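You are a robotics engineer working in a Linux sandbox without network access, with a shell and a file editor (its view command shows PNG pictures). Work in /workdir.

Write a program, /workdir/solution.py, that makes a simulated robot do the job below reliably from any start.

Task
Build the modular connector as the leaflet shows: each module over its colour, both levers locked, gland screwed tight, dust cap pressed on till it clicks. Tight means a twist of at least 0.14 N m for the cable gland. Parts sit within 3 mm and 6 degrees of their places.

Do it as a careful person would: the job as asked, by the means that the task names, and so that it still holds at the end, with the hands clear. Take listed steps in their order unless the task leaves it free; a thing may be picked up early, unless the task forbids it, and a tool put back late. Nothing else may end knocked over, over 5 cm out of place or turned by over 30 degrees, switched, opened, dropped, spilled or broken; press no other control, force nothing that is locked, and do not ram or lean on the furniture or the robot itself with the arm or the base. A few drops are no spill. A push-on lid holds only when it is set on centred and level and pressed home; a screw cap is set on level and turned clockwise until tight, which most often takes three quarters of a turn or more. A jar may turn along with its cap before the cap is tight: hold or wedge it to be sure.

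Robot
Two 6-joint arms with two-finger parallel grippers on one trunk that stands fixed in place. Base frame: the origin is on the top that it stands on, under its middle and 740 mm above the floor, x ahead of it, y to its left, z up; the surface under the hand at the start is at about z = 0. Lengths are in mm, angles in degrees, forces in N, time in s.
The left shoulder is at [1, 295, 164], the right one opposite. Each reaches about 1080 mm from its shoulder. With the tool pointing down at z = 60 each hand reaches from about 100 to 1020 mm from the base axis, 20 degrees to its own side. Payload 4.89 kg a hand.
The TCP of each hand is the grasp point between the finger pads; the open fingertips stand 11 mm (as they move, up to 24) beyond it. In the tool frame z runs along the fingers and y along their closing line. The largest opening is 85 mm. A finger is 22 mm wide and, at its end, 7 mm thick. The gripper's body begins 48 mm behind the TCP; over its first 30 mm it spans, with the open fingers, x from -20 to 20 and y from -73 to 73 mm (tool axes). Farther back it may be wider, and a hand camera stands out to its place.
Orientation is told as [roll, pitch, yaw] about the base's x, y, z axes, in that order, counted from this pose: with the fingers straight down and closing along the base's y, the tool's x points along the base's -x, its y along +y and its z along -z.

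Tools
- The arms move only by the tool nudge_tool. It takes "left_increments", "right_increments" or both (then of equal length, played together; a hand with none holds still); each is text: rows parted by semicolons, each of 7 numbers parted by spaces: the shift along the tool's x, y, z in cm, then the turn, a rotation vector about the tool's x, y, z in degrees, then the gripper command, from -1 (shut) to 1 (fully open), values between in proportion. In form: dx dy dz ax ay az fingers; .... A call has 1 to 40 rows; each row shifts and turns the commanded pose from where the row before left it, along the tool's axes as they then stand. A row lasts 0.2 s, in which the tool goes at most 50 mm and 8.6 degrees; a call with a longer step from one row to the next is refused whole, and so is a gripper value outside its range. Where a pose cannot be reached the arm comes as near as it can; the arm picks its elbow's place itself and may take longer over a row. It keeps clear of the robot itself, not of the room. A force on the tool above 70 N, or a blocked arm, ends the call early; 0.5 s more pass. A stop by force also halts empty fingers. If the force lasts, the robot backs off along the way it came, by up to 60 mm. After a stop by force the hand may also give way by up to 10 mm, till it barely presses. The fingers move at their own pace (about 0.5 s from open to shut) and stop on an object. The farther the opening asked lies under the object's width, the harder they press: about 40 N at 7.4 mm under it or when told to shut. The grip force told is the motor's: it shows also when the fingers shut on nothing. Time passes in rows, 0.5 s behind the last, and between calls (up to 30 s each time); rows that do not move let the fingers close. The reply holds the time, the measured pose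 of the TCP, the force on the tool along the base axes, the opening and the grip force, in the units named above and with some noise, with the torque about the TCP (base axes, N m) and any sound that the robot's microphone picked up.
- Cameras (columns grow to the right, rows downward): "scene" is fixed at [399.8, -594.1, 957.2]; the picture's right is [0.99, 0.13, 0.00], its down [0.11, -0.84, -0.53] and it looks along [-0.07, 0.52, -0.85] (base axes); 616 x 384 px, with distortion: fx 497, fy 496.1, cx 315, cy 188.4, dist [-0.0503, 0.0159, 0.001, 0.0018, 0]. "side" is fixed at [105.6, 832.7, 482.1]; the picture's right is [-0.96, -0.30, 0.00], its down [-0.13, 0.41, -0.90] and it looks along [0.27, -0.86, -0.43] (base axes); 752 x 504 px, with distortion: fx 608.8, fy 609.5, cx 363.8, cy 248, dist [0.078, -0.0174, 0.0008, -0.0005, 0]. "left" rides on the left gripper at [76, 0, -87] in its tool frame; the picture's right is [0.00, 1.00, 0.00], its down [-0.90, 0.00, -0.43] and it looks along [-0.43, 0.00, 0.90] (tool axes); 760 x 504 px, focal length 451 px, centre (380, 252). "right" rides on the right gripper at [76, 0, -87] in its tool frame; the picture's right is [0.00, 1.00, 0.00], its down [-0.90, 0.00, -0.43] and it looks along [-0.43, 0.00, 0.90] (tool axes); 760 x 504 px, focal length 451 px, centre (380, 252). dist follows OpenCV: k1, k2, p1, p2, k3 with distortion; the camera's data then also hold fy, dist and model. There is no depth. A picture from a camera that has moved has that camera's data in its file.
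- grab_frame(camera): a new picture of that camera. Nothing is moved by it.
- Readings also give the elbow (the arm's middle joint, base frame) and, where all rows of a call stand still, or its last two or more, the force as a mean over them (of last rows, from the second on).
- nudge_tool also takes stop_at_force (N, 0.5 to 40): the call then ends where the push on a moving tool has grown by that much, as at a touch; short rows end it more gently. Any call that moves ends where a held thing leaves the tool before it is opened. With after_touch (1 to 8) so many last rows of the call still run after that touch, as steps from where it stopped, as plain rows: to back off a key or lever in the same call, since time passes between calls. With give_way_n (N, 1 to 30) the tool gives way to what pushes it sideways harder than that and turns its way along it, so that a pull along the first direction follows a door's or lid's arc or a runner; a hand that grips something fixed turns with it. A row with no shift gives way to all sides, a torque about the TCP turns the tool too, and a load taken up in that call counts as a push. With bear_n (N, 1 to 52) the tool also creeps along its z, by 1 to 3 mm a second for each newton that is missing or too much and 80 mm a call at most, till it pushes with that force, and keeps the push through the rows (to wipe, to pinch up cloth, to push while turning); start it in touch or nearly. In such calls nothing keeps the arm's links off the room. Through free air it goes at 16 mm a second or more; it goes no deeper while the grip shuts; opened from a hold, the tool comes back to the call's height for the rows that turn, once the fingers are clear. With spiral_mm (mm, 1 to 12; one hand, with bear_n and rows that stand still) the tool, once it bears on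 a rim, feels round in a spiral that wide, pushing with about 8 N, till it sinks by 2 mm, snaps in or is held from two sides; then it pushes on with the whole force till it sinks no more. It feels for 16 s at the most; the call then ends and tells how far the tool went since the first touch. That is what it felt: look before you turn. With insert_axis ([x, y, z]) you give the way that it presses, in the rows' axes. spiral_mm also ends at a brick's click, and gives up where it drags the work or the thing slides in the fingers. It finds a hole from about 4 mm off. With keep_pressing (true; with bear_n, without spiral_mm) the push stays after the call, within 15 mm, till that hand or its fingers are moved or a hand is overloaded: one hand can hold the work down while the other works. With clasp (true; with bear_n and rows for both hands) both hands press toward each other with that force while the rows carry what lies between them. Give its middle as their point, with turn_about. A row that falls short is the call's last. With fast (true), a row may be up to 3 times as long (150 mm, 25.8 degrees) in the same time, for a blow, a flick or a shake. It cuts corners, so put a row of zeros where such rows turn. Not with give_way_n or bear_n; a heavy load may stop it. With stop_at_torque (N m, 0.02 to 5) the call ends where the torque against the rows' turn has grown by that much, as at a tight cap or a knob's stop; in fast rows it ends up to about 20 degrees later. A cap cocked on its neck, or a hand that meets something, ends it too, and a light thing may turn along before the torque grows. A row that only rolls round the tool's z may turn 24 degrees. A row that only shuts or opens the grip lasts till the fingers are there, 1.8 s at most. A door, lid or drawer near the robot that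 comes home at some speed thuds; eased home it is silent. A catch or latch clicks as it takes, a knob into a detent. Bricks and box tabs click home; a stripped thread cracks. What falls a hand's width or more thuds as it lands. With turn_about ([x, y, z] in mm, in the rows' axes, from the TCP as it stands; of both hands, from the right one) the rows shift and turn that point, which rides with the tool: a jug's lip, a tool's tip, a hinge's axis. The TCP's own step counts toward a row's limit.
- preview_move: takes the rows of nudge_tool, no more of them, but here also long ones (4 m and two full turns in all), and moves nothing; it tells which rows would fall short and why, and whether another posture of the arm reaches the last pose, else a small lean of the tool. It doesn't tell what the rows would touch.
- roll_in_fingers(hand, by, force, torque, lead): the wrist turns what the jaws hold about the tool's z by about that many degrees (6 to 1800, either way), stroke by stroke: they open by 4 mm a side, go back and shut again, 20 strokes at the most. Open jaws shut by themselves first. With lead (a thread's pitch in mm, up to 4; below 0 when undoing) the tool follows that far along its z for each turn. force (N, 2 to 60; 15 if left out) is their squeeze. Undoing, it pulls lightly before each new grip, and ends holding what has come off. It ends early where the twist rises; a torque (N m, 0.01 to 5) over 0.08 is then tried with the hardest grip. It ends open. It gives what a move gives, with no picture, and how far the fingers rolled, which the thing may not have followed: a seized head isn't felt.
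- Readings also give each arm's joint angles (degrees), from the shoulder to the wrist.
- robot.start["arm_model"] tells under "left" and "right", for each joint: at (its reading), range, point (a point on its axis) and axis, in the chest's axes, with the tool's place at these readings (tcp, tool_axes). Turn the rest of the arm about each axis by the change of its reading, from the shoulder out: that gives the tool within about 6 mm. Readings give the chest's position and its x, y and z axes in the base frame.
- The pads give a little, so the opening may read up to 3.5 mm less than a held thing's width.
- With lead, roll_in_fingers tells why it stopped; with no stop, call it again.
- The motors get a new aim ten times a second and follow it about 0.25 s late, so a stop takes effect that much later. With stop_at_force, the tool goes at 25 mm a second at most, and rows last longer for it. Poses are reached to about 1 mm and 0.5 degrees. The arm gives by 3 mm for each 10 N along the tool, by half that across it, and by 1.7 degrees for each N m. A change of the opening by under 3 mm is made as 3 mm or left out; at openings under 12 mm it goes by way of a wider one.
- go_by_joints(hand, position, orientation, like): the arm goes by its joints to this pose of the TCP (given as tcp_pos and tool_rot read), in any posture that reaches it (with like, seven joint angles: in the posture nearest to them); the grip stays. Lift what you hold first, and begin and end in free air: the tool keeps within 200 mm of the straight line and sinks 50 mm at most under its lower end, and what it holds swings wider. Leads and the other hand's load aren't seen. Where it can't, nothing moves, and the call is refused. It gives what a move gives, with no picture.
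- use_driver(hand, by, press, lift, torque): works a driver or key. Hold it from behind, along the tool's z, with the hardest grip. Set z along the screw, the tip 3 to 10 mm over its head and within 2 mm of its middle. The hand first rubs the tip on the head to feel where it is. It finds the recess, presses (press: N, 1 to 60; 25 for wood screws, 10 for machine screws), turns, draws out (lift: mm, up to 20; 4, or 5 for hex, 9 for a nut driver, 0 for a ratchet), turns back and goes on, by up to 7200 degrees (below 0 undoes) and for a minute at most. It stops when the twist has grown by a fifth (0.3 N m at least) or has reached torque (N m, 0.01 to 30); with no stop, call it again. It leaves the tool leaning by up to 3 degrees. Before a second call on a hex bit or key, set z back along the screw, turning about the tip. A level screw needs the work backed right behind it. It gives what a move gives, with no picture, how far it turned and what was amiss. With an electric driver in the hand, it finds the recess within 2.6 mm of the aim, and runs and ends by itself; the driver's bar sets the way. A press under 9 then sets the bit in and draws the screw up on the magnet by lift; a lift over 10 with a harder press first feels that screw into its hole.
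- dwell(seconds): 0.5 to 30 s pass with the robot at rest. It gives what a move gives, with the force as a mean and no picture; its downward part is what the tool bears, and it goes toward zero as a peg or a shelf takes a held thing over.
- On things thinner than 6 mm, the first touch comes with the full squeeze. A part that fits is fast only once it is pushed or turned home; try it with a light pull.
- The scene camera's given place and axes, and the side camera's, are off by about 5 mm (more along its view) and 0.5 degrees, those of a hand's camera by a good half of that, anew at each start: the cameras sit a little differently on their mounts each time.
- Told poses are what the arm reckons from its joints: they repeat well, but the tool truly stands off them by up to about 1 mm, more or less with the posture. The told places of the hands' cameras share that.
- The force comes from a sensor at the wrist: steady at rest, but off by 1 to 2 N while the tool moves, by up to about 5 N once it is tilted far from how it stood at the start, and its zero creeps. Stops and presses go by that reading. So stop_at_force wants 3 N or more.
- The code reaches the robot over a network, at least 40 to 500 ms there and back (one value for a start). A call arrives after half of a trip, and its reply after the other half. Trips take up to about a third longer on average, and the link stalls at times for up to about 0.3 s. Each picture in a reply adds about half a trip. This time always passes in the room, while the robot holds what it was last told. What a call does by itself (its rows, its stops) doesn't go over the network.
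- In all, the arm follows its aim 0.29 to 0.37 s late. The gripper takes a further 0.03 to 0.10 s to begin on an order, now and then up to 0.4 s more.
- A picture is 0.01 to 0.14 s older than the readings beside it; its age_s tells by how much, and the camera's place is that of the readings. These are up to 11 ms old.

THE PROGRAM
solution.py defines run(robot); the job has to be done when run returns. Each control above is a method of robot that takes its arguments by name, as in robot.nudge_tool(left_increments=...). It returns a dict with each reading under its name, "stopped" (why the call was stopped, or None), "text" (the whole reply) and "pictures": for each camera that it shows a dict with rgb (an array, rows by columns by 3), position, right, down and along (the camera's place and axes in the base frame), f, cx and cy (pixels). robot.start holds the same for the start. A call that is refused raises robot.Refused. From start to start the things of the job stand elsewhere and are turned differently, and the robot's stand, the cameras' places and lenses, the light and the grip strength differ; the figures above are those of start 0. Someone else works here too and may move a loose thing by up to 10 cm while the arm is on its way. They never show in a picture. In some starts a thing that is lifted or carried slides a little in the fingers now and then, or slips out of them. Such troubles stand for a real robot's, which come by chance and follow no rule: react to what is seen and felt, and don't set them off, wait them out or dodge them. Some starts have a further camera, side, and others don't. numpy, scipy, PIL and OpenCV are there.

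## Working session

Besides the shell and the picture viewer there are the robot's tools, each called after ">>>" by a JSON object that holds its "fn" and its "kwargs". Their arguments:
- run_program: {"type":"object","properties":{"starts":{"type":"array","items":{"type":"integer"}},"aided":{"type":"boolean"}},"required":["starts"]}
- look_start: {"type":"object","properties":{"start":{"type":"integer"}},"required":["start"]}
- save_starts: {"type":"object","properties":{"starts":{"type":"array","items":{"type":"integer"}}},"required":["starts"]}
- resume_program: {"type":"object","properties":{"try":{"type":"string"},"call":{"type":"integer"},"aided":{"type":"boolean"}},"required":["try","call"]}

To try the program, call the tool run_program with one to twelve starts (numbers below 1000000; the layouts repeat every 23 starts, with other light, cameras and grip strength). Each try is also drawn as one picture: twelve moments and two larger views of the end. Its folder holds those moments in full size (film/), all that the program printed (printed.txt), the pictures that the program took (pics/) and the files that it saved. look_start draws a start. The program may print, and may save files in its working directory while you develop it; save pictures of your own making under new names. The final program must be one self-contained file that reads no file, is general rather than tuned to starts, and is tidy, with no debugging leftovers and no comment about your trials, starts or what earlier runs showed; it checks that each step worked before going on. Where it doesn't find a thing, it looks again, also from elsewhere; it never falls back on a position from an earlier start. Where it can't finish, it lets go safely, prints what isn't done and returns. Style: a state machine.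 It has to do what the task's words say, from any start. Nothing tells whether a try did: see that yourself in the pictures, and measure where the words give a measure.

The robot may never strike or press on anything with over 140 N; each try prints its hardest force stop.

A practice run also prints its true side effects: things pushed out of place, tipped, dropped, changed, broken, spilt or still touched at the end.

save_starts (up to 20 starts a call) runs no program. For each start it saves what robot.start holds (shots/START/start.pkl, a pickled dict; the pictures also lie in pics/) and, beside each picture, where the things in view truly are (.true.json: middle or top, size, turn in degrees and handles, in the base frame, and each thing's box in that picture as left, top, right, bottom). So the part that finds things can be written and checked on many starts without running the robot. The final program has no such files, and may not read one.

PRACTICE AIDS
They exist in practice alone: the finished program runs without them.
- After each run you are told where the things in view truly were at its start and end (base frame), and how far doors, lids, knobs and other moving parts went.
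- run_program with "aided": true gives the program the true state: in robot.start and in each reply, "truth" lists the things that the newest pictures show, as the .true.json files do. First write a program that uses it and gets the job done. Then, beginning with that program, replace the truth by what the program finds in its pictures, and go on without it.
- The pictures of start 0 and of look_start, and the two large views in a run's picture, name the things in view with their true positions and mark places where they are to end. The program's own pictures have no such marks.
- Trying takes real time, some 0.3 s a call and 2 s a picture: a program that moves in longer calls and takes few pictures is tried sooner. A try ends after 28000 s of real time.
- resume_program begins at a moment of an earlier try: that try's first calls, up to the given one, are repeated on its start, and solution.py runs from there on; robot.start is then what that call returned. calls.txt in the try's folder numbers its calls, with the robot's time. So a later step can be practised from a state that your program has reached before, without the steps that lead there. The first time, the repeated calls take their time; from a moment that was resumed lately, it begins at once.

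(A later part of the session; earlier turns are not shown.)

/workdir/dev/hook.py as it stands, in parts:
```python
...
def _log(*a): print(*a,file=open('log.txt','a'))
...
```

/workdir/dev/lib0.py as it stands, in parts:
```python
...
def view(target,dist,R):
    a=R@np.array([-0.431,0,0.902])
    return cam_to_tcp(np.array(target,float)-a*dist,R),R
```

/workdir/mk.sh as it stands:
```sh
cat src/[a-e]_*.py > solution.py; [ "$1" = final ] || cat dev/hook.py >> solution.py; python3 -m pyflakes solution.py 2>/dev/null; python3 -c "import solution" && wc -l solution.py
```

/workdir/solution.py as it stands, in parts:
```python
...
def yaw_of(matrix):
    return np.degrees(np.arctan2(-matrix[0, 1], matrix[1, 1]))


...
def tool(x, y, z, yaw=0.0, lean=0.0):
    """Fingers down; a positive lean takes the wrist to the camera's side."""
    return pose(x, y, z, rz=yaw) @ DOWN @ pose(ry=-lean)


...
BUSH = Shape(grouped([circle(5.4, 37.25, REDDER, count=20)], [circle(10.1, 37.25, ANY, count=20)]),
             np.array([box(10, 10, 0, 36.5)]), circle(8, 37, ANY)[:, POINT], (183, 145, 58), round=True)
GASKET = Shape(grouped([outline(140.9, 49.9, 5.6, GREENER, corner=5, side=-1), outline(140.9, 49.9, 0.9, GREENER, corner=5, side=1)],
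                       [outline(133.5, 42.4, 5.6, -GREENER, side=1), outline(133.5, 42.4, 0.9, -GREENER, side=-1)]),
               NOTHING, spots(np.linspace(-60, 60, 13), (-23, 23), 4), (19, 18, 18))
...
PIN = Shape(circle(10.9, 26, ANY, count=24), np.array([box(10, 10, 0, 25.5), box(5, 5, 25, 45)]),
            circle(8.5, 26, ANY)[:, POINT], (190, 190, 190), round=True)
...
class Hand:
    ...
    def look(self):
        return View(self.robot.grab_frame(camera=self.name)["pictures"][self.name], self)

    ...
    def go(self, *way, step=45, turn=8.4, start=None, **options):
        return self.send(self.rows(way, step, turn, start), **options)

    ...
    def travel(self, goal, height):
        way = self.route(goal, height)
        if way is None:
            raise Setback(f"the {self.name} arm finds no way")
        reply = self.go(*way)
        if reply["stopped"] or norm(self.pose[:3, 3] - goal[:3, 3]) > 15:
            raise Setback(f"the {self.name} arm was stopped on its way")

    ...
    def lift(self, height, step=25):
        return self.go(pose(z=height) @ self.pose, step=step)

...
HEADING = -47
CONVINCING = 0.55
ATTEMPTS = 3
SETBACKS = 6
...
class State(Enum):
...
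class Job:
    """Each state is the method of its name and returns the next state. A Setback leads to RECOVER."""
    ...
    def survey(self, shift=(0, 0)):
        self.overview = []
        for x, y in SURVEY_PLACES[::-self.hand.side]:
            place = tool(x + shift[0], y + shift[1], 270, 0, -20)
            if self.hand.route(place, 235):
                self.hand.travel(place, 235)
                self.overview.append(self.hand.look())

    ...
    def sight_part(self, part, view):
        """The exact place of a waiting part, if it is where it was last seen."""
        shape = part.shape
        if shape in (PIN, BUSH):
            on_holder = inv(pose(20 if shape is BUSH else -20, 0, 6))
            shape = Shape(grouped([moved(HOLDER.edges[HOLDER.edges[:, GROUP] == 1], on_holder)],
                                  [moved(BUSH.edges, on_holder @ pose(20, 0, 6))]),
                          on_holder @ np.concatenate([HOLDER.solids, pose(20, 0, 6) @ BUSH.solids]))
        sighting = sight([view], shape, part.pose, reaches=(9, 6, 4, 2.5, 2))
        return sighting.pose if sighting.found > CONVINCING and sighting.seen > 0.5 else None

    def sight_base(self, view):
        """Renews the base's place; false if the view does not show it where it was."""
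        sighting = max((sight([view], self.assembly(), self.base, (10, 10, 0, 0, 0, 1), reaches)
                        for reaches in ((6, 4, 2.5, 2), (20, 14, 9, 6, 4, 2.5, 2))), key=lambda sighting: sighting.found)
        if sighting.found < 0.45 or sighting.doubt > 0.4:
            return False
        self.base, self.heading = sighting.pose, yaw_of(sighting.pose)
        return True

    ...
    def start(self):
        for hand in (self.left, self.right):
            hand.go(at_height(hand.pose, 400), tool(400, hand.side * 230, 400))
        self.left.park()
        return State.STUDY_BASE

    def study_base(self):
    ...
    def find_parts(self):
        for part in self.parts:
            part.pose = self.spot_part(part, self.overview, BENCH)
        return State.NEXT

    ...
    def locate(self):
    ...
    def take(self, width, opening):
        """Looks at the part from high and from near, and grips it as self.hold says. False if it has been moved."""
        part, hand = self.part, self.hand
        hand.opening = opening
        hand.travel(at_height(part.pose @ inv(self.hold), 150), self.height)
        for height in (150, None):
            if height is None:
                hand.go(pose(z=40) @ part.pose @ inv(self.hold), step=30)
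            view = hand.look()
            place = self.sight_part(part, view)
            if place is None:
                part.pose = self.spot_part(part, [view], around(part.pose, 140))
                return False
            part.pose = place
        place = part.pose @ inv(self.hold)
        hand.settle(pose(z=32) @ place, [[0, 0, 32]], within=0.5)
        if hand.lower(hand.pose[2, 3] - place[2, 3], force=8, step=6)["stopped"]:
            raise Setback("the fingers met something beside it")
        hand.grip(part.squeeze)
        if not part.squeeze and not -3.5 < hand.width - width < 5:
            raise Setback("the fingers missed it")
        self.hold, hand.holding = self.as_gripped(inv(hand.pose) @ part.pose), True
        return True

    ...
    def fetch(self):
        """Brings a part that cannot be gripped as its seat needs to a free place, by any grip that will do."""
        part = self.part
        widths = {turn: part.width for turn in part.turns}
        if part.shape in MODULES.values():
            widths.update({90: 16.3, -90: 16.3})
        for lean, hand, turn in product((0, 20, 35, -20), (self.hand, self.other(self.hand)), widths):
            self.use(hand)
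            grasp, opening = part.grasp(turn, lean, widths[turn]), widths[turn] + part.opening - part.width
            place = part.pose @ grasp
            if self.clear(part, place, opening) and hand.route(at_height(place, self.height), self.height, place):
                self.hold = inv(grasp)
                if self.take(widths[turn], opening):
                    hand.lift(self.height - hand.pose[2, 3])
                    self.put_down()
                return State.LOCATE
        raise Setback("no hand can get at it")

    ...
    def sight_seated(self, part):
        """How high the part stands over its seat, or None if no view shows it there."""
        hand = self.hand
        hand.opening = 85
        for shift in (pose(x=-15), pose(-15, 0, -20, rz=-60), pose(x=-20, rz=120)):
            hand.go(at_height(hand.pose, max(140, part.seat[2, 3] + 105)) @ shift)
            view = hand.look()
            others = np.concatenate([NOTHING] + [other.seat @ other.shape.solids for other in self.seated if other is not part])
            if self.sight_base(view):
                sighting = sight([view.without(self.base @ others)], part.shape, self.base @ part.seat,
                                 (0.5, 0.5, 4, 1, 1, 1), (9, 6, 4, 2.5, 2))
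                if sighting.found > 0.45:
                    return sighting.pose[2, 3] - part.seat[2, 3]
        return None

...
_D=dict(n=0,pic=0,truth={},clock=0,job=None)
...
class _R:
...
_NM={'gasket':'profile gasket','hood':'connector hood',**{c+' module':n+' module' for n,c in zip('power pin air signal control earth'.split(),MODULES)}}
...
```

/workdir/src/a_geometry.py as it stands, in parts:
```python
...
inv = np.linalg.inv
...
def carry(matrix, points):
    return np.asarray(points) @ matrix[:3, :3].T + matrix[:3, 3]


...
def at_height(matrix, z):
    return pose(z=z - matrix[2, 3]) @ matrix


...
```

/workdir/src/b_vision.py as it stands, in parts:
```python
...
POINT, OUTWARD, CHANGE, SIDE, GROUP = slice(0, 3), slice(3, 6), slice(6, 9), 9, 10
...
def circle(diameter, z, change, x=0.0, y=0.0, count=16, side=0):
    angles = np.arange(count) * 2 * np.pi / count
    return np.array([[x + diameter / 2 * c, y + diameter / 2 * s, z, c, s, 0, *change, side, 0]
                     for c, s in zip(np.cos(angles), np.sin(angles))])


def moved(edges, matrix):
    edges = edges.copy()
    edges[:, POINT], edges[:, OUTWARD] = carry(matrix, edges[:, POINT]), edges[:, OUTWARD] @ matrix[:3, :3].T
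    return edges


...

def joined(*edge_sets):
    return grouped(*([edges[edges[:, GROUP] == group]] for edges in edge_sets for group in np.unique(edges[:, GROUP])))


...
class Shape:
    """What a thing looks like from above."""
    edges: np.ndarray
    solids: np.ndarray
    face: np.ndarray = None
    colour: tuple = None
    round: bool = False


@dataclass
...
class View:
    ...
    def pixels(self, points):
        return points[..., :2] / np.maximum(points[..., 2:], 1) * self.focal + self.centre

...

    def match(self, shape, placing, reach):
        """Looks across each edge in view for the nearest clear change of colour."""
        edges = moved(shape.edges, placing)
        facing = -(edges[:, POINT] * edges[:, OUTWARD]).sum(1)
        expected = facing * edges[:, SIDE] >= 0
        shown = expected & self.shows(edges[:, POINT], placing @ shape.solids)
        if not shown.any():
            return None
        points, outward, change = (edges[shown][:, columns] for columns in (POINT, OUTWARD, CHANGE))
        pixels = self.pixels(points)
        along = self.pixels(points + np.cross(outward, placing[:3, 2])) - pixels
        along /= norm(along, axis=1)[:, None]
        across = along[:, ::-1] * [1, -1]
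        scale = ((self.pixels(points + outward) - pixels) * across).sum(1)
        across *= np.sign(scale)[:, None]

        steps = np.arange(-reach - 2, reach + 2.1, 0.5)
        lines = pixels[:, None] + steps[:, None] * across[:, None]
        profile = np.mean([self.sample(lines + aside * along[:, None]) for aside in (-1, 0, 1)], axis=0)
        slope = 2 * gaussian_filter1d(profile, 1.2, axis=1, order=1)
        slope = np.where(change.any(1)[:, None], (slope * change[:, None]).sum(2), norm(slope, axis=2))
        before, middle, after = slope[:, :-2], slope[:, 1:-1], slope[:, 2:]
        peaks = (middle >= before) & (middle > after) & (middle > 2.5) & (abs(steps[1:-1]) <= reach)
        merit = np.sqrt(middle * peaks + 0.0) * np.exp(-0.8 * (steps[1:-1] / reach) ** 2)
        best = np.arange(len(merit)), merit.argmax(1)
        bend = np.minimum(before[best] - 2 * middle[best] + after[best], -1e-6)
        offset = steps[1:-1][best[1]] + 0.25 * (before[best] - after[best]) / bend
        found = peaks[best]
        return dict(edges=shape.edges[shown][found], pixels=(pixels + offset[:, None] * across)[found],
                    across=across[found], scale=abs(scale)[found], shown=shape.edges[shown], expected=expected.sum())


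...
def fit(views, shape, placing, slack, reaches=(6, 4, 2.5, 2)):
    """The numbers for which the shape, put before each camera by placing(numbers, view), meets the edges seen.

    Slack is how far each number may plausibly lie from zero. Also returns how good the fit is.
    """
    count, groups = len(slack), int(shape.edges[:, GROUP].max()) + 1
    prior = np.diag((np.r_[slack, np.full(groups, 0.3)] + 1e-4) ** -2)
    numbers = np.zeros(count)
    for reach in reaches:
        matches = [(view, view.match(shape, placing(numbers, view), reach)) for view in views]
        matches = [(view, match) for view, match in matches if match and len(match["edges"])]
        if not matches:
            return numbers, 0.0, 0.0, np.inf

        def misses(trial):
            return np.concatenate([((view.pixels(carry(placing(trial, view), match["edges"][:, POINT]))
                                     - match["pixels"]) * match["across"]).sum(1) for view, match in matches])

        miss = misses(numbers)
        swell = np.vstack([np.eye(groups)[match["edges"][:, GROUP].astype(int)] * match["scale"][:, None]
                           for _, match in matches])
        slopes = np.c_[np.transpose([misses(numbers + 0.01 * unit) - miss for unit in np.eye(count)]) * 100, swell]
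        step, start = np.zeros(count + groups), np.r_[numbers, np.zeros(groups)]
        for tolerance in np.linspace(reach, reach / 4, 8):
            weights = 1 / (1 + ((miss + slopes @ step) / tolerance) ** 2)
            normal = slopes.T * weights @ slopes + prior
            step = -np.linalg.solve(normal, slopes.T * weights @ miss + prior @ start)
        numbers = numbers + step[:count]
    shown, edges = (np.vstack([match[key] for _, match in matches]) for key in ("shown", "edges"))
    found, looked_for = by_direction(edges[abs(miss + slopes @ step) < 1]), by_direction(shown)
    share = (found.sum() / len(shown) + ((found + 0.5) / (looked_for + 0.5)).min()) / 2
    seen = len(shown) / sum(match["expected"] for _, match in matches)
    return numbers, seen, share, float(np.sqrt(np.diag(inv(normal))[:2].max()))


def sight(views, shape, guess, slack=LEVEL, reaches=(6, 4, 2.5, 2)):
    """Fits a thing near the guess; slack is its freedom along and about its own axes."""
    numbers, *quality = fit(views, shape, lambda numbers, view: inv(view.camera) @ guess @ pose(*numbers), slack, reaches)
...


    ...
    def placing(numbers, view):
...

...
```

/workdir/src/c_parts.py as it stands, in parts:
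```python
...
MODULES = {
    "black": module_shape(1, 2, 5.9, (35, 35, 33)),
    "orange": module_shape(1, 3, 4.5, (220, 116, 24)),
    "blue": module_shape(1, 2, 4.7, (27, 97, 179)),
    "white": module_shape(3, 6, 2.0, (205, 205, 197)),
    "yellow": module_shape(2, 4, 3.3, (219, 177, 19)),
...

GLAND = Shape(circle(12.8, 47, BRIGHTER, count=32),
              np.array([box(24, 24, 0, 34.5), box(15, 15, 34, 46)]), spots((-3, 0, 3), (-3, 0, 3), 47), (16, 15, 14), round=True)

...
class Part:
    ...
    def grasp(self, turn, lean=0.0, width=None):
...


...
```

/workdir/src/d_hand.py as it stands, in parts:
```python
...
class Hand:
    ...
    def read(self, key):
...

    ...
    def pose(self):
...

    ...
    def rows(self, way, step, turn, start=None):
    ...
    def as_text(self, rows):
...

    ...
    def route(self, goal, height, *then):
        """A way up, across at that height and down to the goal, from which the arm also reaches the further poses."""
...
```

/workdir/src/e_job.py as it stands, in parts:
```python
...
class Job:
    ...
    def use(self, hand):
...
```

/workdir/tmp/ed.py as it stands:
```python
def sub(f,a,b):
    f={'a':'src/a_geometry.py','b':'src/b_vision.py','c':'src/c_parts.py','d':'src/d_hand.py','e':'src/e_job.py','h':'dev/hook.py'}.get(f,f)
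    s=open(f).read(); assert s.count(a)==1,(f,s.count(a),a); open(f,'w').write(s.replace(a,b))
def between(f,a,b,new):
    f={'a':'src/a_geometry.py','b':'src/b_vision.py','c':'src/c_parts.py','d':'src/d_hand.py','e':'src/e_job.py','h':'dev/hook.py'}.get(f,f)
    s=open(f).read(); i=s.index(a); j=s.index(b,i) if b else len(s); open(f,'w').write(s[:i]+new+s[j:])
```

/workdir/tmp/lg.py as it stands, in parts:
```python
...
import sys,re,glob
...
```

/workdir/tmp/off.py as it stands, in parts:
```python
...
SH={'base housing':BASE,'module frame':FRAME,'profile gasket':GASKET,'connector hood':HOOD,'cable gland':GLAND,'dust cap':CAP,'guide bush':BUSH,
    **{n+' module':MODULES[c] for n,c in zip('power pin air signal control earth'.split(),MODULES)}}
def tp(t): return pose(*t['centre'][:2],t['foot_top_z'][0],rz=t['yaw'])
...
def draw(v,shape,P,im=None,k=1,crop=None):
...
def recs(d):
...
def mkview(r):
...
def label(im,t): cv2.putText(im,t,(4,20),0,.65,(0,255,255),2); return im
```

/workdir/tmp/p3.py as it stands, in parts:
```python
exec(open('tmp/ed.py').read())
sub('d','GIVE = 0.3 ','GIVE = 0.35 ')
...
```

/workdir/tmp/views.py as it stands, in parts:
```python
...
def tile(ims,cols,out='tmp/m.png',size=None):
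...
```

```bash
cd /workdir && python3 tmp/lg.py 034_start62 'STATE locate' 'STATE recover' v | head -30 | cut -c1-150; cat > dev/x2.py <<'EOF'
def _before(J,name):
    P=J.part
    for hand in (J.left,J.right):
        J.use(hand)
        for lean in (0,10,20,30,-10,-20):
            out=''
            for turn in range(-180,180,30):
                place=P.pose@P.grasp(turn,lean)
                hi=hand.route(at_height(place,J.height),J.height); lo=hi and hand.route(at_height(place,J.height),J.height,place)
                out+='#' if lo else '-' if hi else '.'
            _log(hand.name,lean,out)
        place=P.pose@P.grasp(0,0)
        t=J.robot.preview_move(**hand.as_text(hand.rows([at_height(hand.pose,170),at_height(place,170),place],120,40)))['text']; _log(t[:700])
    return 'done'
EOF
python3 tmp/res.py 032_start62 'locate:cable' 0 dev/x2.py
```

```text
STATE locate:cable gland call 430 t 0
STATE fetch:cable gland call 449 t 589.9
 sight_part #1 d [-0.86 -0.8 0 0 0 -0.01] at [175.48 361.83 0 -0.01] [1. 0.8 0.16]
 sight_part #2 d [-1.26 0.56 0 0 0 0] at [174.22 362.39 0 -0.01] [1. 0.2 0.25]
 find [(0.32, [126, 367, 0]), (0.23, [138, 373, 0])]
STATE locate:cable gland call 525 t 634.3
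 find [(0.63, [178, 362, -0]), (0.28, [547, -1, -0])]
STATE fetch:cable gland call 569 t 662.9
 sight_part #9 d [-1.82 0.36 0 0 0 -0.01] at [175.8 362.04 0 -0.01] [1. 0.66 0.19]
 sight_part #10 d [-0.36 -0.64 0 0 0 0] at [175.44 361.39 0 -0.01] [1. 0.29 0.24]
 find [(0.33, [138, 372, 0]), (0.31, [125, 365, 0])]
STATE locate:cable gland call 645 t 709.6
 find [(0.54, [178, 362, -0]), (0.24, [546, -2, -0])]
 find [(0.67, [177, 362, 0]), (0.25, [547, 47, 0])]
STATE fetch:cable gland call 713 t 757
 sight_part #23 d [-0.43 0.97 0 0 0 0] at [176.47 362.52 0 0] [1. 0.26 0.24]
 find [(0.58, [127, 372, 0]), (0.35, [126, 455, 0])]
STATE locate:cable gland call 787 t 801.6
STATE fetch:cable gland call 807 t 813.9
SETBACK fetch:cable gland Setback('no hand can get at it')
032_start62 call 430 locate cable gland
```

>>> {"fn": "resume_program", "kwargs": {"try": "032_start62", "call": 430}}

```text
start 62: the program ran to its end; ended at 654 s after 321 calls; force stops 0; side effects: none; picture: runs/035_start62/film.png
truly, at the start (base frame, mm): base housing middle [259.0, -25.0, 17.0], turned -79.0 degrees; module frame middle [173.0, 153.0, 13.0], turned -99.0 degrees; guide pin middle [375.0, -60.0, 29.0], turned -90.0 degrees; guide bush middle [375.0, -100.0, 25.0], turned -90.0 degrees; power module middle [386.0, -170.0, 18.0], turned -79.0 degrees; pin module middle [242.0, -194.0, 18.0], turned -75.0 degrees; air module middle [322.0, -222.0, 18.0], turned -102.0 degrees; signal module middle [219.0, -317.0, 18.0], turned -113.0 degrees; control module middle [441.0, -255.0, 18.0], turned -102.0 degrees; earth module middle [181.0, -237.0, 18.0], turned -76.0 degrees; profile gasket middle [306.0, 163.0, 11.0], turned -1.0 degrees; connector hood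 middle [451.0, 252.0, 29.0], turned -80.0 degrees; cable gland middle [176.0, 362.0, 23.0], turned -77.0 degrees; dust cap middle [337.0, 53.0, 7.0], turned -58.0 degrees; leaflet middle [619.0, 70.0, 133.0], turned -88.0 degrees; parts carton middle [695.0, -420.0, 75.0], turned -92.0 degrees
truly, at the end (base frame, mm): base housing middle [261.0, -27.0, 17.0], turned -79.0 degrees; air module middle [260.0, -19.0, 47.0], turned -79.0 degrees; signal module middle [264.0, -36.0, 47.0], turned -79.0 degrees; control module middle [267.0, -53.0, 47.0], turned -79.0 degrees; profile gasket middle [263.0, -28.0, 37.0], turned -79.0 degrees; connector hood middle [262.0, -28.0, 69.0], turned -79.0 degrees; cable gland middle [176.0, 362.0, 23.0], turned -77.0 degrees; dust cap middle [337.0, 53.0, 7.0], turned -58.0 degrees; right locking lever middle [275.0, -97.0, 48.0], turned to 52.0 degrees (shut 0.0, open 52.0); left locking lever middle [248.0, 43.0, 48.0], turned to 52.0 degrees (shut 0.0, open 52.0); parts carton middle [695.0, -420.0, 75.0], turned -92.0 degrees; leaflet middle [619.0, 70.0, 133.0], turned -88.0 degrees
truly, parts that move: right locking lever turns from 0 (shut) to 52 (open) degrees: 52 at the start, 52 to 52 on the way, 52 at the end; left locking lever turns from 0 (shut) to 52 (open) degrees: 52 at the start, 52 to 52 on the way, 52 at the end
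```

```bash
cd /workdir && grep -v "^     \." runs/035*/log.txt | cut -c1-700
```

```text
left 0 ............
left 10 ............
left 20 ............
left 30 .........-##
left -10 ............
left -20 ............
left hand would fall short: row 3, 4, 5 (row 3: the arm would meet the robot's body; short by 47.0 mm and 4.0 degrees; no clear posture reaches the last pose from here)
right 0 --..----..--
right 10 #-..-.....##
right 20 #-.......-##
right 30 #-.......-##
right -10 -...----..--
right -20 ...-###-....
right hand would fall short: row 8, 9 (row 8: the arm would meet the other arm; short by 54.0 mm and 0.0 degrees; no clear posture reaches the last pose from here; it does with the tool turned by [0.0, 30.0, 0.0] degrees about the base axes)
END 623.7 751 0
```

```bash
cd /workdir && cat > tmp/t1.py <<'EOF'
exec(open('/workdir/tmp/off.py').read())
R=recs('034_start62'); ims=[]
for n in (1,2,9,10,23):
    v=mkview(R[n]); P=pose(176,362,0); v.image=v.image*1.5
    a=draw(v,GLAND,P,k=3,crop=(300,380)); ims.append(label(a,f'{n} {v.r["hand"]}'))
tile(ims,5,size=(300,380))
EOF
python3 tmp/t1.py
```

```text
(no output)
```

View /workdir/tmp/m.png

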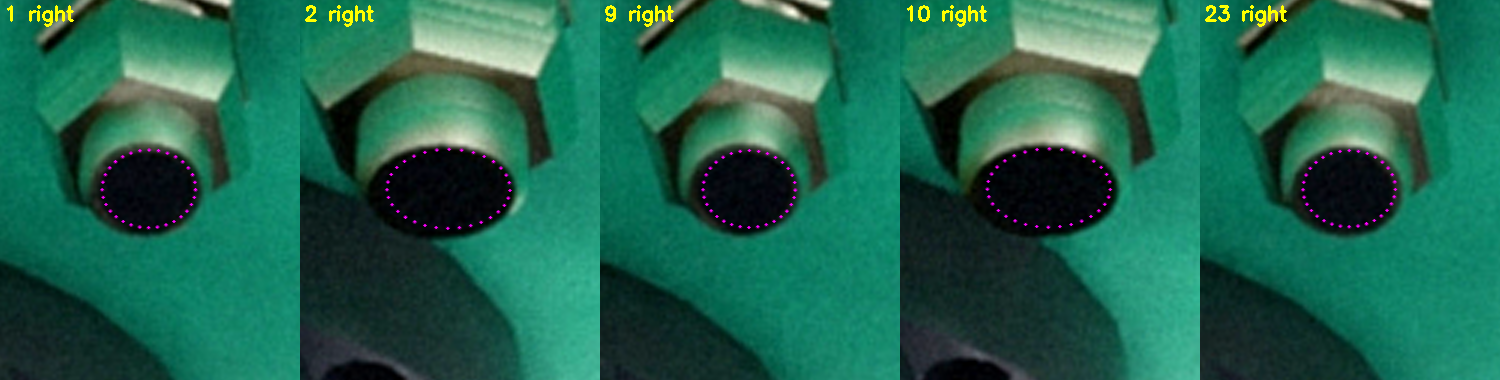

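```bash
cd /workdir && cat > tmp/chk.py <<'EOF'
# accuracy of part sightings on recorded pictures
exec(open('/workdir/tmp/off.py').read())
from collections import defaultdict
E=defaultdict(list); rng=np.random.default_rng(0)
NM={'gasket':'profile gasket','hood':'connector hood',**{c+' module':n+' module' for n,c in zip('power pin air signal control earth'.split(),MODULES)}}
for d in sorted(glob.glob('/workdir/runs/03[024]_start*')):
    for n,r in recs(d).items():
        nm=NM.get(r['part'],r['part'])
        if r['tag'].startswith(('grasp','fetch')) and nm in SH and nm!='guide bush' and r['truth'] and r['tool'][2,3]>50 and r['width']>44:
            v=mkview(r); t=v.truth.get(nm)
            if not t or t['foot_top_z'][0]>10 or np.hypot(*(np.array(t['centre'][:2])-r['tool'][:2,3]))>60: continue
            P=tp(t); s=sight([v],SH[nm],P@pose(*rng.normal(0,1,2)),reaches=(9,6,4,2.5,2)); e=(inv(r['tool'])[:3,:3]@(s.pose[:3,3]-P[:3,3]))
            E['module' if nm.endswith('module') else nm].append([*e[:2],s.found])
for k,e in E.items(): e=np.array(e); print(k,len(e),'mean',e[:,:2].mean(0),'sd',e[:,:2].std(0),'max',abs(e[:,:2]).max(0),'found',np.sort(e[:,2])[:4],np.median(e[:,2]).round(2))
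EOF
python3 tmp/chk.py; cp src/b_vision.py tmp/b_old.py
cat > tmp/p4.py <<'EOF'
exec(open('tmp/ed.py').read())
sub('b','''    round: bool = False
''','''    round: bool = False
    swell: float = 0.3
''')
sub('b','''    def match(self, shape, placing, reach):
        """Looks across each edge in view for the nearest clear change of colour."""
        edges = moved(shape.edges, placing)
''','''    def match(self, shape, placing, swells, reach):
        """Looks across each edge in view for the nearest clear change of colour."""
        edges = moved(shape.edges, placing)
        edges[:, POINT] = swollen(edges, swells)
''')
sub('b','''        scale = ((self.pixels(points + outward) - pixels) * across).sum(1)
        across *= np.sign(scale)[:, None]
''','''        across *= np.sign(((self.pixels(points + outward) - pixels) * across).sum(1))[:, None]
''')
sub('b','across=across[found], scale=abs(scale)[found], shown','across=across[found], shown')
sub('b','''def joined(''','''def swollen(edges, swells):
    return edges[:, POINT] + swells[edges[:, GROUP].astype(int), None] * edges[:, OUTWARD]


def joined(''')
between('b','    count, groups = len(slack)','    shown, edges = (np.vstack','''    count, groups = len(slack), int(shape.edges[:, GROUP].max()) + 1
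    prior = np.diag((np.r_[slack, np.full(groups, shape.swell)] + 1e-4) ** -2)
    numbers = np.zeros(count + groups)
    for reach in reaches:
        matches = [(view, view.match(shape, placing(numbers[:count], view), numbers[count:], reach)) for view in views]
        matches = [(view, match) for view, match in matches if match and len(match["edges"])]
        if not matches:
            return numbers[:count], 0.0, 0.0, np.inf

        def misses(trial):
            return np.concatenate([((view.pixels(carry(placing(trial[:count], view), swollen(match["edges"], trial[count:])))
                                     - match["pixels"]) * match["across"]).sum(1) for view, match in matches])

        miss, step = misses(numbers), np.zeros(len(numbers))
        slopes = np.transpose([misses(numbers + 0.01 * unit) - miss for unit in np.eye(len(numbers))]) * 100
        for tolerance in np.linspace(reach, reach / 4, 8):
            weights = 1 / (1 + ((miss + slopes @ step) / tolerance) ** 2)
            normal = slopes.T * weights @ slopes + prior
            step = -np.linalg.solve(normal, slopes.T * weights @ miss + prior @ numbers)
        numbers = numbers + step
''')
sub('b','return numbers, seen, share,','return numbers[:count], seen, share,')
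sub('c','GLAND = Shape(circle(12.8, 47,','GLAND = Shape(circle(13.8, 47,')
sub('c','(16, 15, 14), round=True)','(16, 15, 14), round=True, swell=1)')
EOF
python3 tmp/p4.py; python3 tmp/chk.py
```

```text
module frame 32 mean [ 0.03 -0.03] sd [0.43 0.55] max [1.15 1.46] found [0.71 0.72 0.73 0.76] 0.88
module 180 mean [0.16 0.12] sd [0.42 0.56] max [1.29 1.7 ] found [0.68 0.68 0.7  0.7 ] 0.9
profile gasket 28 mean [-0.13 -0.03] sd [0.46 0.3 ] max [1.33 0.57] found [0.69 0.92 0.95 1.  ] 1.0
connector hood 42 mean [-0.16 -0.11] sd [0.69 0.44] max [2.88 1.13] found [0.22 0.35 0.35 0.58] 0.76
cable gland 33 mean [-0.21  0.  ] sd [0.59 0.81] max [1.58 3.65] found [0.17 0.22 0.25 0.28] 1.0
dust cap 26 mean [-0.05  0.09] sd [0.48 0.49] max [0.98 1.32] found [0.77 0.78 0.82 0.84] 0.93
module frame 32 mean [ 0.03 -0.03] sd [0.43 0.55] max [1.16 1.46] found [0.72 0.73 0.73 0.75] 0.88
module 180 mean [0.15 0.12] sd [0.42 0.56] max [1.29 1.7 ] found [0.68 0.69 0.7  0.7 ] 0.88
profile gasket 28 mean [-0.13 -0.03] sd [0.46 0.3 ] max [1.33 0.57] found [0.69 0.92 0.95 1.  ] 1.0
connector hood 42 mean [-0.14 -0.11] sd [0.61 0.44] max [2.31 1.14] found [0.23 0.32 0.35 0.37] 0.76
cable gland 33 mean [-0.22 -0.22] sd [0.51 0.52] max [1.46 1.26] found [0.34 0.59 0.62 0.64] 1.0
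dust cap 26 mean [-0.07  0.09] sd [0.52 0.49] max [1.23 1.32] found [0.35 0.77 0.78 0.82] 0.93
```

```bash
cd /workdir && sed -i "s/^            E\['module'.*/&\n            if s.found<.6: ims.append(label(cv2.resize(draw(v,SH[nm],s.pose),(500,332)),f'{d[-11:]} {n} {s.found:.2f} {e[:2].round(1)}'))/; s/^E=default/ims=[]; E=default/" tmp/chk.py && echo "tile(ims,3,size=(500,332))" >> tmp/chk.py && python3 tmp/chk.py >/dev/null
```

```text
(no output)
```

View /workdir/tmp/m.png

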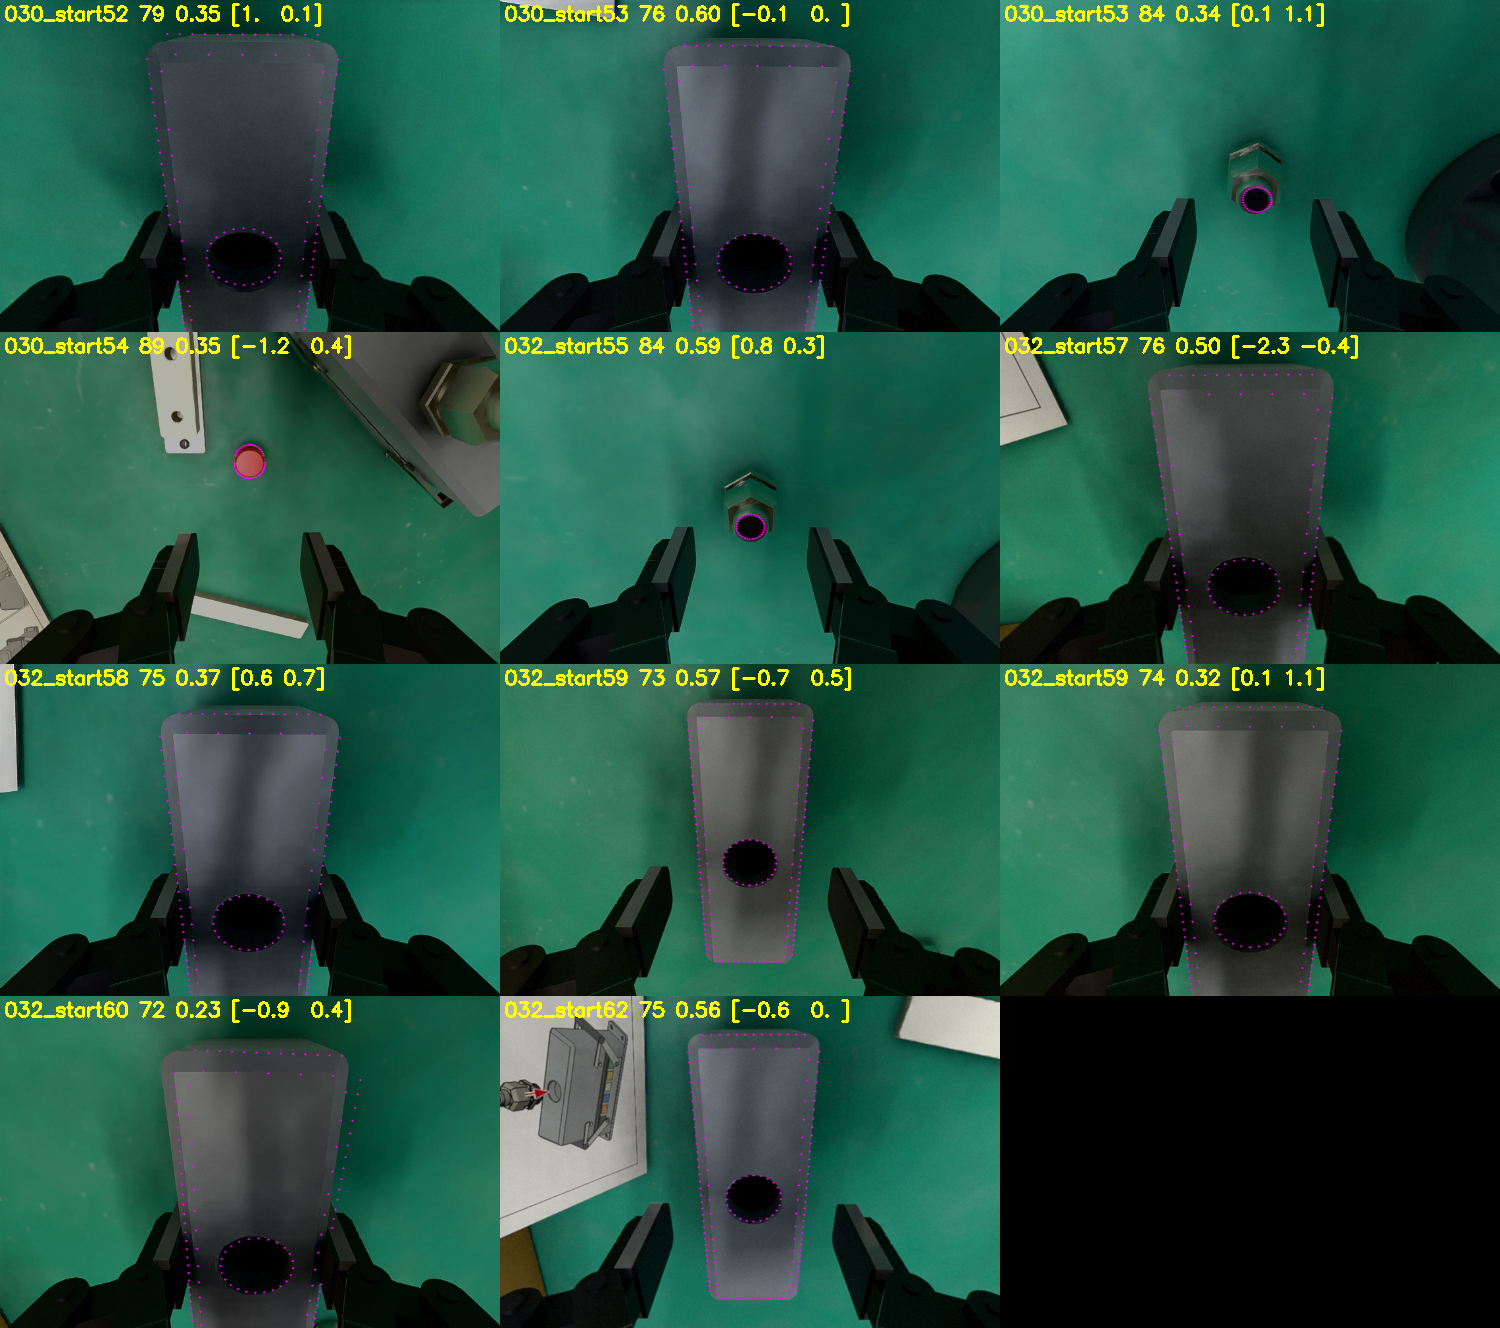

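```bash
cd /workdir && cat > tmp/p5.py <<'EOF'
exec(open('tmp/ed.py').read())
sub('e','return sighting.pose if sighting.found > CONVINCING and sighting.seen > 0.5 else None','return sighting.pose if sighting.found > FAIR and sighting.seen > 0.5 else None')
sub('e','CONVINCING = 0.55\n','CONVINCING, FAIR = 0.55, 0.45\n')
sub('e','if sighting.found < 0.45 or','if sighting.found < FAIR or')
sub('e','if sighting.found > 0.45:','if sighting.found > FAIR:')
sub('e','hand.travel(at_height(part.pose @ inv(self.hold), 150), self.height)','hand.travel(at_height(part.pose @ inv(self.hold), 150 + 15 * self.attempts), self.height)')
sub('e','''        for height in (150, None):
            if height is None:
                hand.go(pose(z=40) @''','''        for near in (False, True):
            if near:
                hand.go(pose(z=40 + 10 * self.attempts) @''')
sub('e','product((0, 20, 35, -20),','product((0, -20, 20, 35),')
EOF
python3 tmp/p5.py
cat > dev/x3.py <<'EOF'

def run(robot):
    _D['job']=J=Job(_R(robot)); rng=np.random.default_rng(int(abs(robot.start['left_tcp_pos'][0]*10+robot.start['right_tcp_pos'][1]*7)))
    J.start(); J.study_base(); J.find_parts(); by={p.name:p for p in J.parts}
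    order=[p for p in J.parts if p.arm=='left']+[by[n] for n in('guide pin','guide bush','gasket','module frame','hood')]
    for P in order:
        try:
            J.part=P; st=J.locate()
            if st is not State.GRASP or not J.take(P.width,P.opening): continue
            H=J.hand; H.holding=False; z=rng.uniform(40,110); H.lift(z)
            t=rng.uniform(5,45); a=rng.uniform(0,6.28)
            if P.long: t*=.3
            dx=(35,0) if P.shape in(PIN,BUSH) and rng.random()<.6 else (0,0)
            H.go(pose(*dx)@H.pose@pose(rx=t*np.cos(a)*.7,ry=t*np.sin(a)*.7)); H.opening=H.width+(20 if P.shape is GASKET else 8)
            H.go(pose(*rng.normal(0,8,2),25)@H.pose,H.pose,step=12); P.pose=None; H.opening=85; H.go(tool(*H.pose[:2,3],170,yaw_of(H.pose)))
        except Setback as e: _log('fail',e)
    J.use(J.right); _D['state']='survey'; J.right.opening=85; J.survey(); J.part=None
    for P in order:
        t=_D['truth'].get(_NM.get(P.name,P.name)); _log('LIES',P.name,t['centre'],t['yaw'],t['tilt']); _D['state']='close:'+P.name; k=0
        for yaw in (90,0,-90,180,45,135):
            pl=tool(*t['centre'][:2],110,yaw,-10)@pose(x=-20)
            if k<3 and J.right.route(pl,130): J.right.travel(pl,130); J.right.look(); k+=1
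EOF
sh mk.sh; cat dev/x3.py >> solution.py
```

```text
1313 solution.py
```

>>> {"fn": "run_program", "kwargs": {"starts": [47,50,53,57,60], "aided": true}}

```text
start 47: the program ran to its end; ended at 520 s after 443 calls; force stops 0; side effects: none; picture: runs/036_start47/film.png
truly, at the start (base frame, mm): base housing middle [254.0, -72.0, 17.0], turned -76.0 degrees; module frame middle [228.0, 260.0, 13.0], turned -105.0 degrees; guide pin middle [375.0, -60.0, 29.0], turned -90.0 degrees; guide bush middle [375.0, -100.0, 25.0], turned -90.0 degrees; power module middle [408.0, -172.0, 18.0], turned -62.0 degrees; pin module middle [164.0, -135.0, 18.0], turned -107.0 degrees; air module middle [370.0, -346.0, 18.0], turned -98.0 degrees; signal module middle [237.0, -258.0, 18.0], turned -100.0 degrees; control module middle [401.0, -250.0, 18.0], turned -81.0 degrees; earth module middle [273.0, -195.0, 18.0], turned -61.0 degrees; profile gasket middle [333.0, 107.0, 11.0], turned 0.0 degrees; connector hood middle [391.0, 249.0, 29.0], turned -104.0 degrees; cable gland middle [227.0, 380.0, 23.0], turned -121.0 degrees; dust cap middle [428.0, -47.0, 7.0], turned -63.0 degrees; leaflet middle [633.0, 17.0, 133.0], turned -76.0 degrees; parts carton middle [695.0, 450.0, 75.0], turned -87.0 degrees
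truly, at the end (base frame, mm): base housing middle [254.0, -72.0, 17.0], turned -76.0 degrees; module frame middle [223.0, 268.0, 13.0], turned -100.0 degrees; guide pin middle [428.0, 200.0, 5.0], turned 106.0 degrees; guide bush middle [436.0, -97.0, 6.0], turned 60.0 degrees; power module middle [335.0, -202.0, 8.0], turned 4.0 degrees; pin module middle [89.0, -14.0, 8.0], turned 67.0 degrees; air module middle [451.0, -371.0, 18.0], turned -92.0 degrees; signal module middle [363.0, -245.0, 8.0], turned 9.0 degrees; control module middle [401.0, -255.0, 18.0], turned -55.0 degrees; earth module middle [136.0, -194.0, 8.0], turned 129.0 degrees; profile gasket middle [333.0, 151.0, 3.0], turned -4.0 degrees; connector hood middle [383.0, 246.0, 29.0], turned -118.0 degrees; cable gland middle [227.0, 380.0, 23.0], turned -121.0 degrees; dust cap middle [433.0, -44.0, 7.0], turned 26.0 degrees; gasket rest middle [333.0, 106.0, 4.0], turned -1.0 degrees; left locking lever middle [232.0, 11.0, 16.0], turned to -0.0 degrees (shut 0.0, open 52.0)
truly, parts that move: right locking lever turns from 0 (shut) to 52 (open) degrees: -0 at the start, -0 to -0 on the way, -0 at the end; left locking lever turns from 0 (shut) to 52 (open) degrees: -0 at the start, -0 to -0 on the way, -0 at the end

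start 50: the program crashed; ended at 61 s after 57 calls; force stops 0; side effects: none; picture: runs/036_start50/film.png
truly, at the start (base frame, mm): base housing middle [248.0, -97.0, 17.0], turned -115.0 degrees; module frame middle [170.0, 220.0, 13.0], turned -91.0 degrees; guide pin middle [375.0, -60.0, 29.0], turned -90.0 degrees; guide bush middle [375.0, -100.0, 25.0], turned -90.0 degrees; power module middle [433.0, -137.0, 18.0], turned -60.0 degrees; pin module middle [377.0, -158.0, 18.0], turned -90.0 degrees; air module middle [380.0, -219.0, 18.0], turned -77.0 degrees; signal module middle [316.0, -302.0, 18.0], turned -105.0 degrees; control module middle [437.0, -183.0, 18.0], turned -86.0 degrees; earth module middle [235.0, -295.0, 18.0], turned -116.0 degrees; profile gasket middle [233.0, 44.0, 11.0], turned 7.0 degrees; connector hood middle [399.0, 284.0, 29.0], turned -64.0 degrees; cable gland middle [299.0, 396.0, 23.0], turned -56.0 degrees; dust cap middle [350.0, 42.0, 7.0], turned -107.0 degrees; leaflet middle [650.0, -29.0, 133.0], turned -106.0 degrees; parts carton middle [695.0, -420.0, 75.0], turned -92.0 degrees
truly, at the end (base frame, mm): base housing middle [161.0, -108.0, 17.0], turned -114.0 degrees; module frame middle [170.0, 220.0, 13.0], turned -91.0 degrees; guide pin middle [375.0, -60.0, 29.0], turned -90.0 degrees; guide bush middle [375.0, -100.0, 25.0], turned -90.0 degrees; power module middle [433.0, -137.0, 18.0], turned -60.0 degrees; pin module middle [377.0, -158.0, 18.0], turned -90.0 degrees; air module middle [380.0, -219.0, 18.0], turned -77.0 degrees; signal module middle [316.0, -302.0, 18.0], turned -105.0 degrees; control module middle [437.0, -183.0, 18.0], turned -86.0 degrees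; earth module middle [235.0, -295.0, 18.0], turned -116.0 degrees; profile gasket middle [233.0, 44.0, 11.0], turned 7.0 degrees; connector hood middle [399.0, 284.0, 29.0], turned -64.0 degrees; cable gland middle [299.0, 396.0, 23.0], turned -56.0 degrees; dust cap middle [350.0, 42.0, 7.0], turned -107.0 degrees; left locking lever middle [195.0, -30.0, 16.0], turned to -0.0 degrees (shut 0.0, open 52.0); right locking lever middle [127.0, -186.0, 16.0], turned to -0.0 degrees (shut 0.0, open 52.0)
truly, parts that move: right locking lever turns from 0 (shut) to 52 (open) degrees: -0 at the start, -0 to -0 on the way, -0 at the end; left locking lever turns from 0 (shut) to 52 (open) degrees: -0 at the start, -0 to -0 on the way, -0 at the end
Traceback (most recent call last):
  File "solution.py", line 1317, in run
    J.start(); J.study_base(); J.find_parts(); by={p.name:p for p in J.parts}
               ~~~~~~~~~~~~^^
  File "solution.py", line 1304, in g
    try: return f(s)
                ~^^^
  File "solution.py", line 882, in study_base
    raise Setback("the colours on the base cannot be read")
<run_path>.Setback: the colours on the base cannot be read

start 53: the program crashed; ended at 497 s after 364 calls; force stops 1, the hardest at 70 N; side effects: mc stock was pushed out of place; mc stock is still touched; picture: runs/036_start53/film.png
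truly, at the start (base frame, mm): base housing middle [257.0, -60.0, 17.0], turned -95.0 degrees; module frame middle [165.0, 157.0, 13.0], turned -83.0 degrees; guide pin middle [375.0, -60.0, 29.0], turned -90.0 degrees; guide bush middle [375.0, -100.0, 25.0], turned -90.0 degrees; power module middle [418.0, -179.0, 18.0], turned -130.0 degrees; pin module middle [290.0, -218.0, 18.0], turned -116.0 degrees; air module middle [236.0, -337.0, 18.0], turned -122.0 degrees; signal module middle [185.0, -208.0, 18.0], turned -58.0 degrees; control module middle [479.0, -168.0, 18.0], turned -68.0 degrees; earth module middle [384.0, -243.0, 18.0], turned -84.0 degrees; profile gasket middle [365.0, 104.0, 11.0], turned 11.0 degrees; connector hood middle [451.0, 250.0, 29.0], turned -78.0 degrees; cable gland middle [240.0, 374.0, 23.0], turned -66.0 degrees; dust cap middle [436.0, -97.0, 7.0], turned -108.0 degrees; parts carton middle [695.0, -420.0, 75.0], turned -92.0 degrees; leaflet middle [618.0, -25.0, 133.0], turned -90.0 degrees
truly, at the end (base frame, mm): base housing middle [257.0, -60.0, 17.0], turned -95.0 degrees; module frame middle [176.0, 93.0, 13.0], turned -83.0 degrees; guide pin middle [411.0, 19.0, 6.0], turned -2.0 degrees; guide bush middle [420.0, -85.0, 6.0], turned -38.0 degrees; power module middle [199.0, -159.0, 8.0], turned -158.0 degrees; pin module middle [276.0, -235.0, 8.0], turned -114.0 degrees; air module middle [161.0, -179.0, 8.0], turned -133.0 degrees; signal module middle [201.0, -195.0, 19.0], turned -96.0 degrees; control module middle [466.0, -144.0, 8.0], turned -100.0 degrees; earth module middle [305.0, -282.0, 8.0], turned 146.0 degrees; profile gasket middle [362.0, 105.0, 11.0], turned 10.0 degrees; connector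 hood middle [453.0, 242.0, 29.0], turned -92.0 degrees; cable gland middle [240.0, 374.0, 23.0], turned -66.0 degrees; dust cap middle [582.0, -285.0, 12.0], turned -1.0 degrees; parts carton middle [686.0, -472.0, 75.0], turned -84.0 degrees; leaflet middle [643.0, -34.0, 133.0], turned -83.0 degrees
truly, parts that move: right locking lever turns from 0 (shut) to 52 (open) degrees: -0 at the start, -0 to -0 on the way, -0 at the end; left locking lever turns from 0 (shut) to 52 (open) degrees: -0 at the start, -0 to -0 on the way, -0 at the end
Traceback (most recent call last):
  File "solution.py", line 1335, in run
    if k<3 and J.right.route(pl,130): J.right.travel(pl,130); J.right.look(); k+=1
                                      ~~~~~~~~~~~~~~^^^^^^^^
  File "solution.py", line 607, in travel
    raise Setback(f"the {self.name} arm was stopped on its way")
<run_path>.Setback: the right arm was stopped on its way

start 57: the program ran to its end; ended at 478 s after 432 calls; force stops 0; side effects: none; picture: runs/036_start57/film.png
truly, at the start (base frame, mm): base housing middle [289.0, -88.0, 17.0], turned -77.0 degrees; module frame middle [334.0, 244.0, 13.0], turned -107.0 degrees; guide pin middle [375.0, -60.0, 29.0], turned -90.0 degrees; guide bush middle [375.0, -100.0, 25.0], turned -90.0 degrees; power module middle [491.0, -104.0, 18.0], turned -104.0 degrees; pin module middle [339.0, -207.0, 18.0], turned -105.0 degrees; air module middle [432.0, -223.0, 18.0], turned -73.0 degrees; signal module middle [198.0, -218.0, 18.0], turned -56.0 degrees; control module middle [386.0, -270.0, 18.0], turned -124.0 degrees; earth module middle [260.0, -235.0, 18.0], turned -73.0 degrees; profile gasket middle [323.0, 91.0, 11.0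], turned 7.0 degrees; connector hood middle [437.0, 280.0, 29.0], turned -100.0 degrees; cable gland middle [212.0, 332.0, 23.0], turned -59.0 degrees; dust cap middle [440.0, -43.0, 7.0], turned -92.0 degrees; parts carton middle [695.0, -420.0, 75.0], turned -92.0 degrees; leaflet middle [665.0, -9.0, 133.0], turned -85.0 degrees
truly, at the end (base frame, mm): base housing middle [289.0, -88.0, 17.0], turned -77.0 degrees; module frame middle [331.0, 241.0, 13.0], turned -109.0 degrees; guide pin middle [437.0, -108.0, 6.0], turned -9.0 degrees; guide bush middle [353.0, -164.0, 6.0], turned 59.0 degrees; power module middle [465.0, -95.0, 8.0], turned -98.0 degrees; pin module middle [379.0, -192.0, 8.0], turned 108.0 degrees; air module middle [387.0, -254.0, 18.0], turned -64.0 degrees; signal module middle [138.0, -252.0, 19.0], turned -7.0 degrees; control module middle [351.0, -328.0, 8.0], turned -44.0 degrees; earth module middle [348.0, -242.0, 18.0], turned -120.0 degrees; profile gasket middle [319.0, 92.0, 11.0], turned 7.0 degrees; connector hood middle [453.0, 286.0, 29.0], turned -95.0 degrees; cable gland middle [212.0, 332.0, 23.0], turned -59.0 degrees; dust cap middle [502.0, -46.0, 7.0], turned -96.0 degrees; gasket rest middle [323.0, 91.0, 4.0], turned 7.0 degrees; parts carton middle [695.0, 450.0, 75.0], turned -87.0 degrees
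truly, parts that move: right locking lever turns from 0 (shut) to 52 (open) degrees: -0 at the start, -0 to -0 on the way, -0 at the end; left locking lever turns from 0 (shut) to 52 (open) degrees: -0 at the start, -0 to -0 on the way, -0 at the end

start 60: the program ran to its end; ended at 468 s after 434 calls; force stops 0; side effects: none; picture: runs/036_start60/film.png
truly, at the start (base frame, mm): base housing middle [247.0, -42.0, 17.0], turned -108.0 degrees; module frame middle [219.0, 299.0, 13.0], turned -84.0 degrees; guide pin middle [375.0, -60.0, 29.0], turned -90.0 degrees; guide bush middle [375.0, -100.0, 25.0], turned -90.0 degrees; power module middle [391.0, -217.0, 18.0], turned -109.0 degrees; pin module middle [278.0, -181.0, 18.0], turned -70.0 degrees; air module middle [470.0, -216.0, 18.0], turned -54.0 degrees; signal module middle [226.0, -297.0, 18.0], turned -117.0 degrees; control module middle [245.0, -244.0, 18.0], turned -54.0 degrees; earth module middle [301.0, -292.0, 18.0], turned -124.0 degrees; profile gasket middle [238.0, 133.0, 11.0], turned 21.0 degrees; connector hood middle [430.0, 269.0, 29.0], turned -91.0 degrees; cable gland middle [378.0, 388.0, 23.0], turned -115.0 degrees; dust cap middle [327.0, 10.0, 7.0], turned -105.0 degrees; parts carton middle [695.0, -420.0, 75.0], turned -92.0 degrees; leaflet middle [664.0, 18.0, 133.0], turned -99.0 degrees
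truly, at the end (base frame, mm): base housing middle [247.0, -42.0, 17.0], turned -108.0 degrees; module frame middle [216.0, 299.0, 13.0], turned -77.0 degrees; guide pin middle [496.0, -91.0, 6.0], turned -174.0 degrees; guide bush middle [374.0, -191.0, 6.0], turned 0.0 degrees; power module middle [421.0, -225.0, 8.0], turned -115.0 degrees; pin module middle [424.0, -165.0, 8.0], turned -17.0 degrees; air module middle [484.0, -223.0, 18.0], turned -15.0 degrees; signal module middle [323.0, -359.0, 8.0], turned 17.0 degrees; control module middle [305.0, -158.0, 8.0], turned 122.0 degrees; earth module middle [190.0, -260.0, 18.0], turned -91.0 degrees; profile gasket middle [238.0, 133.0, 11.0], turned 22.0 degrees; connector hood middle [429.0, 277.0, 29.0], turned -89.0 degrees; cable gland middle [375.0, 336.0, 15.0], turned 133.0 degrees; dust cap middle [547.0, -26.0, 7.0], turned -124.0 degrees; gasket rest middle [238.0, 133.0, 4.0], turned 22.0 degrees; left locking lever middle [274.0, 39.0, 16.0], turned to -0.0 degrees (shut 0.0, open 52.0)
truly, parts that move: right locking lever turns from 0 (shut) to 52 (open) degrees: -0 at the start, -0 to -0 on the way, -0 at the end; left locking lever turns from 0 (shut) to 52 (open) degrees: -0 at the start, -0 to -0 on the way, -0 at the end
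```

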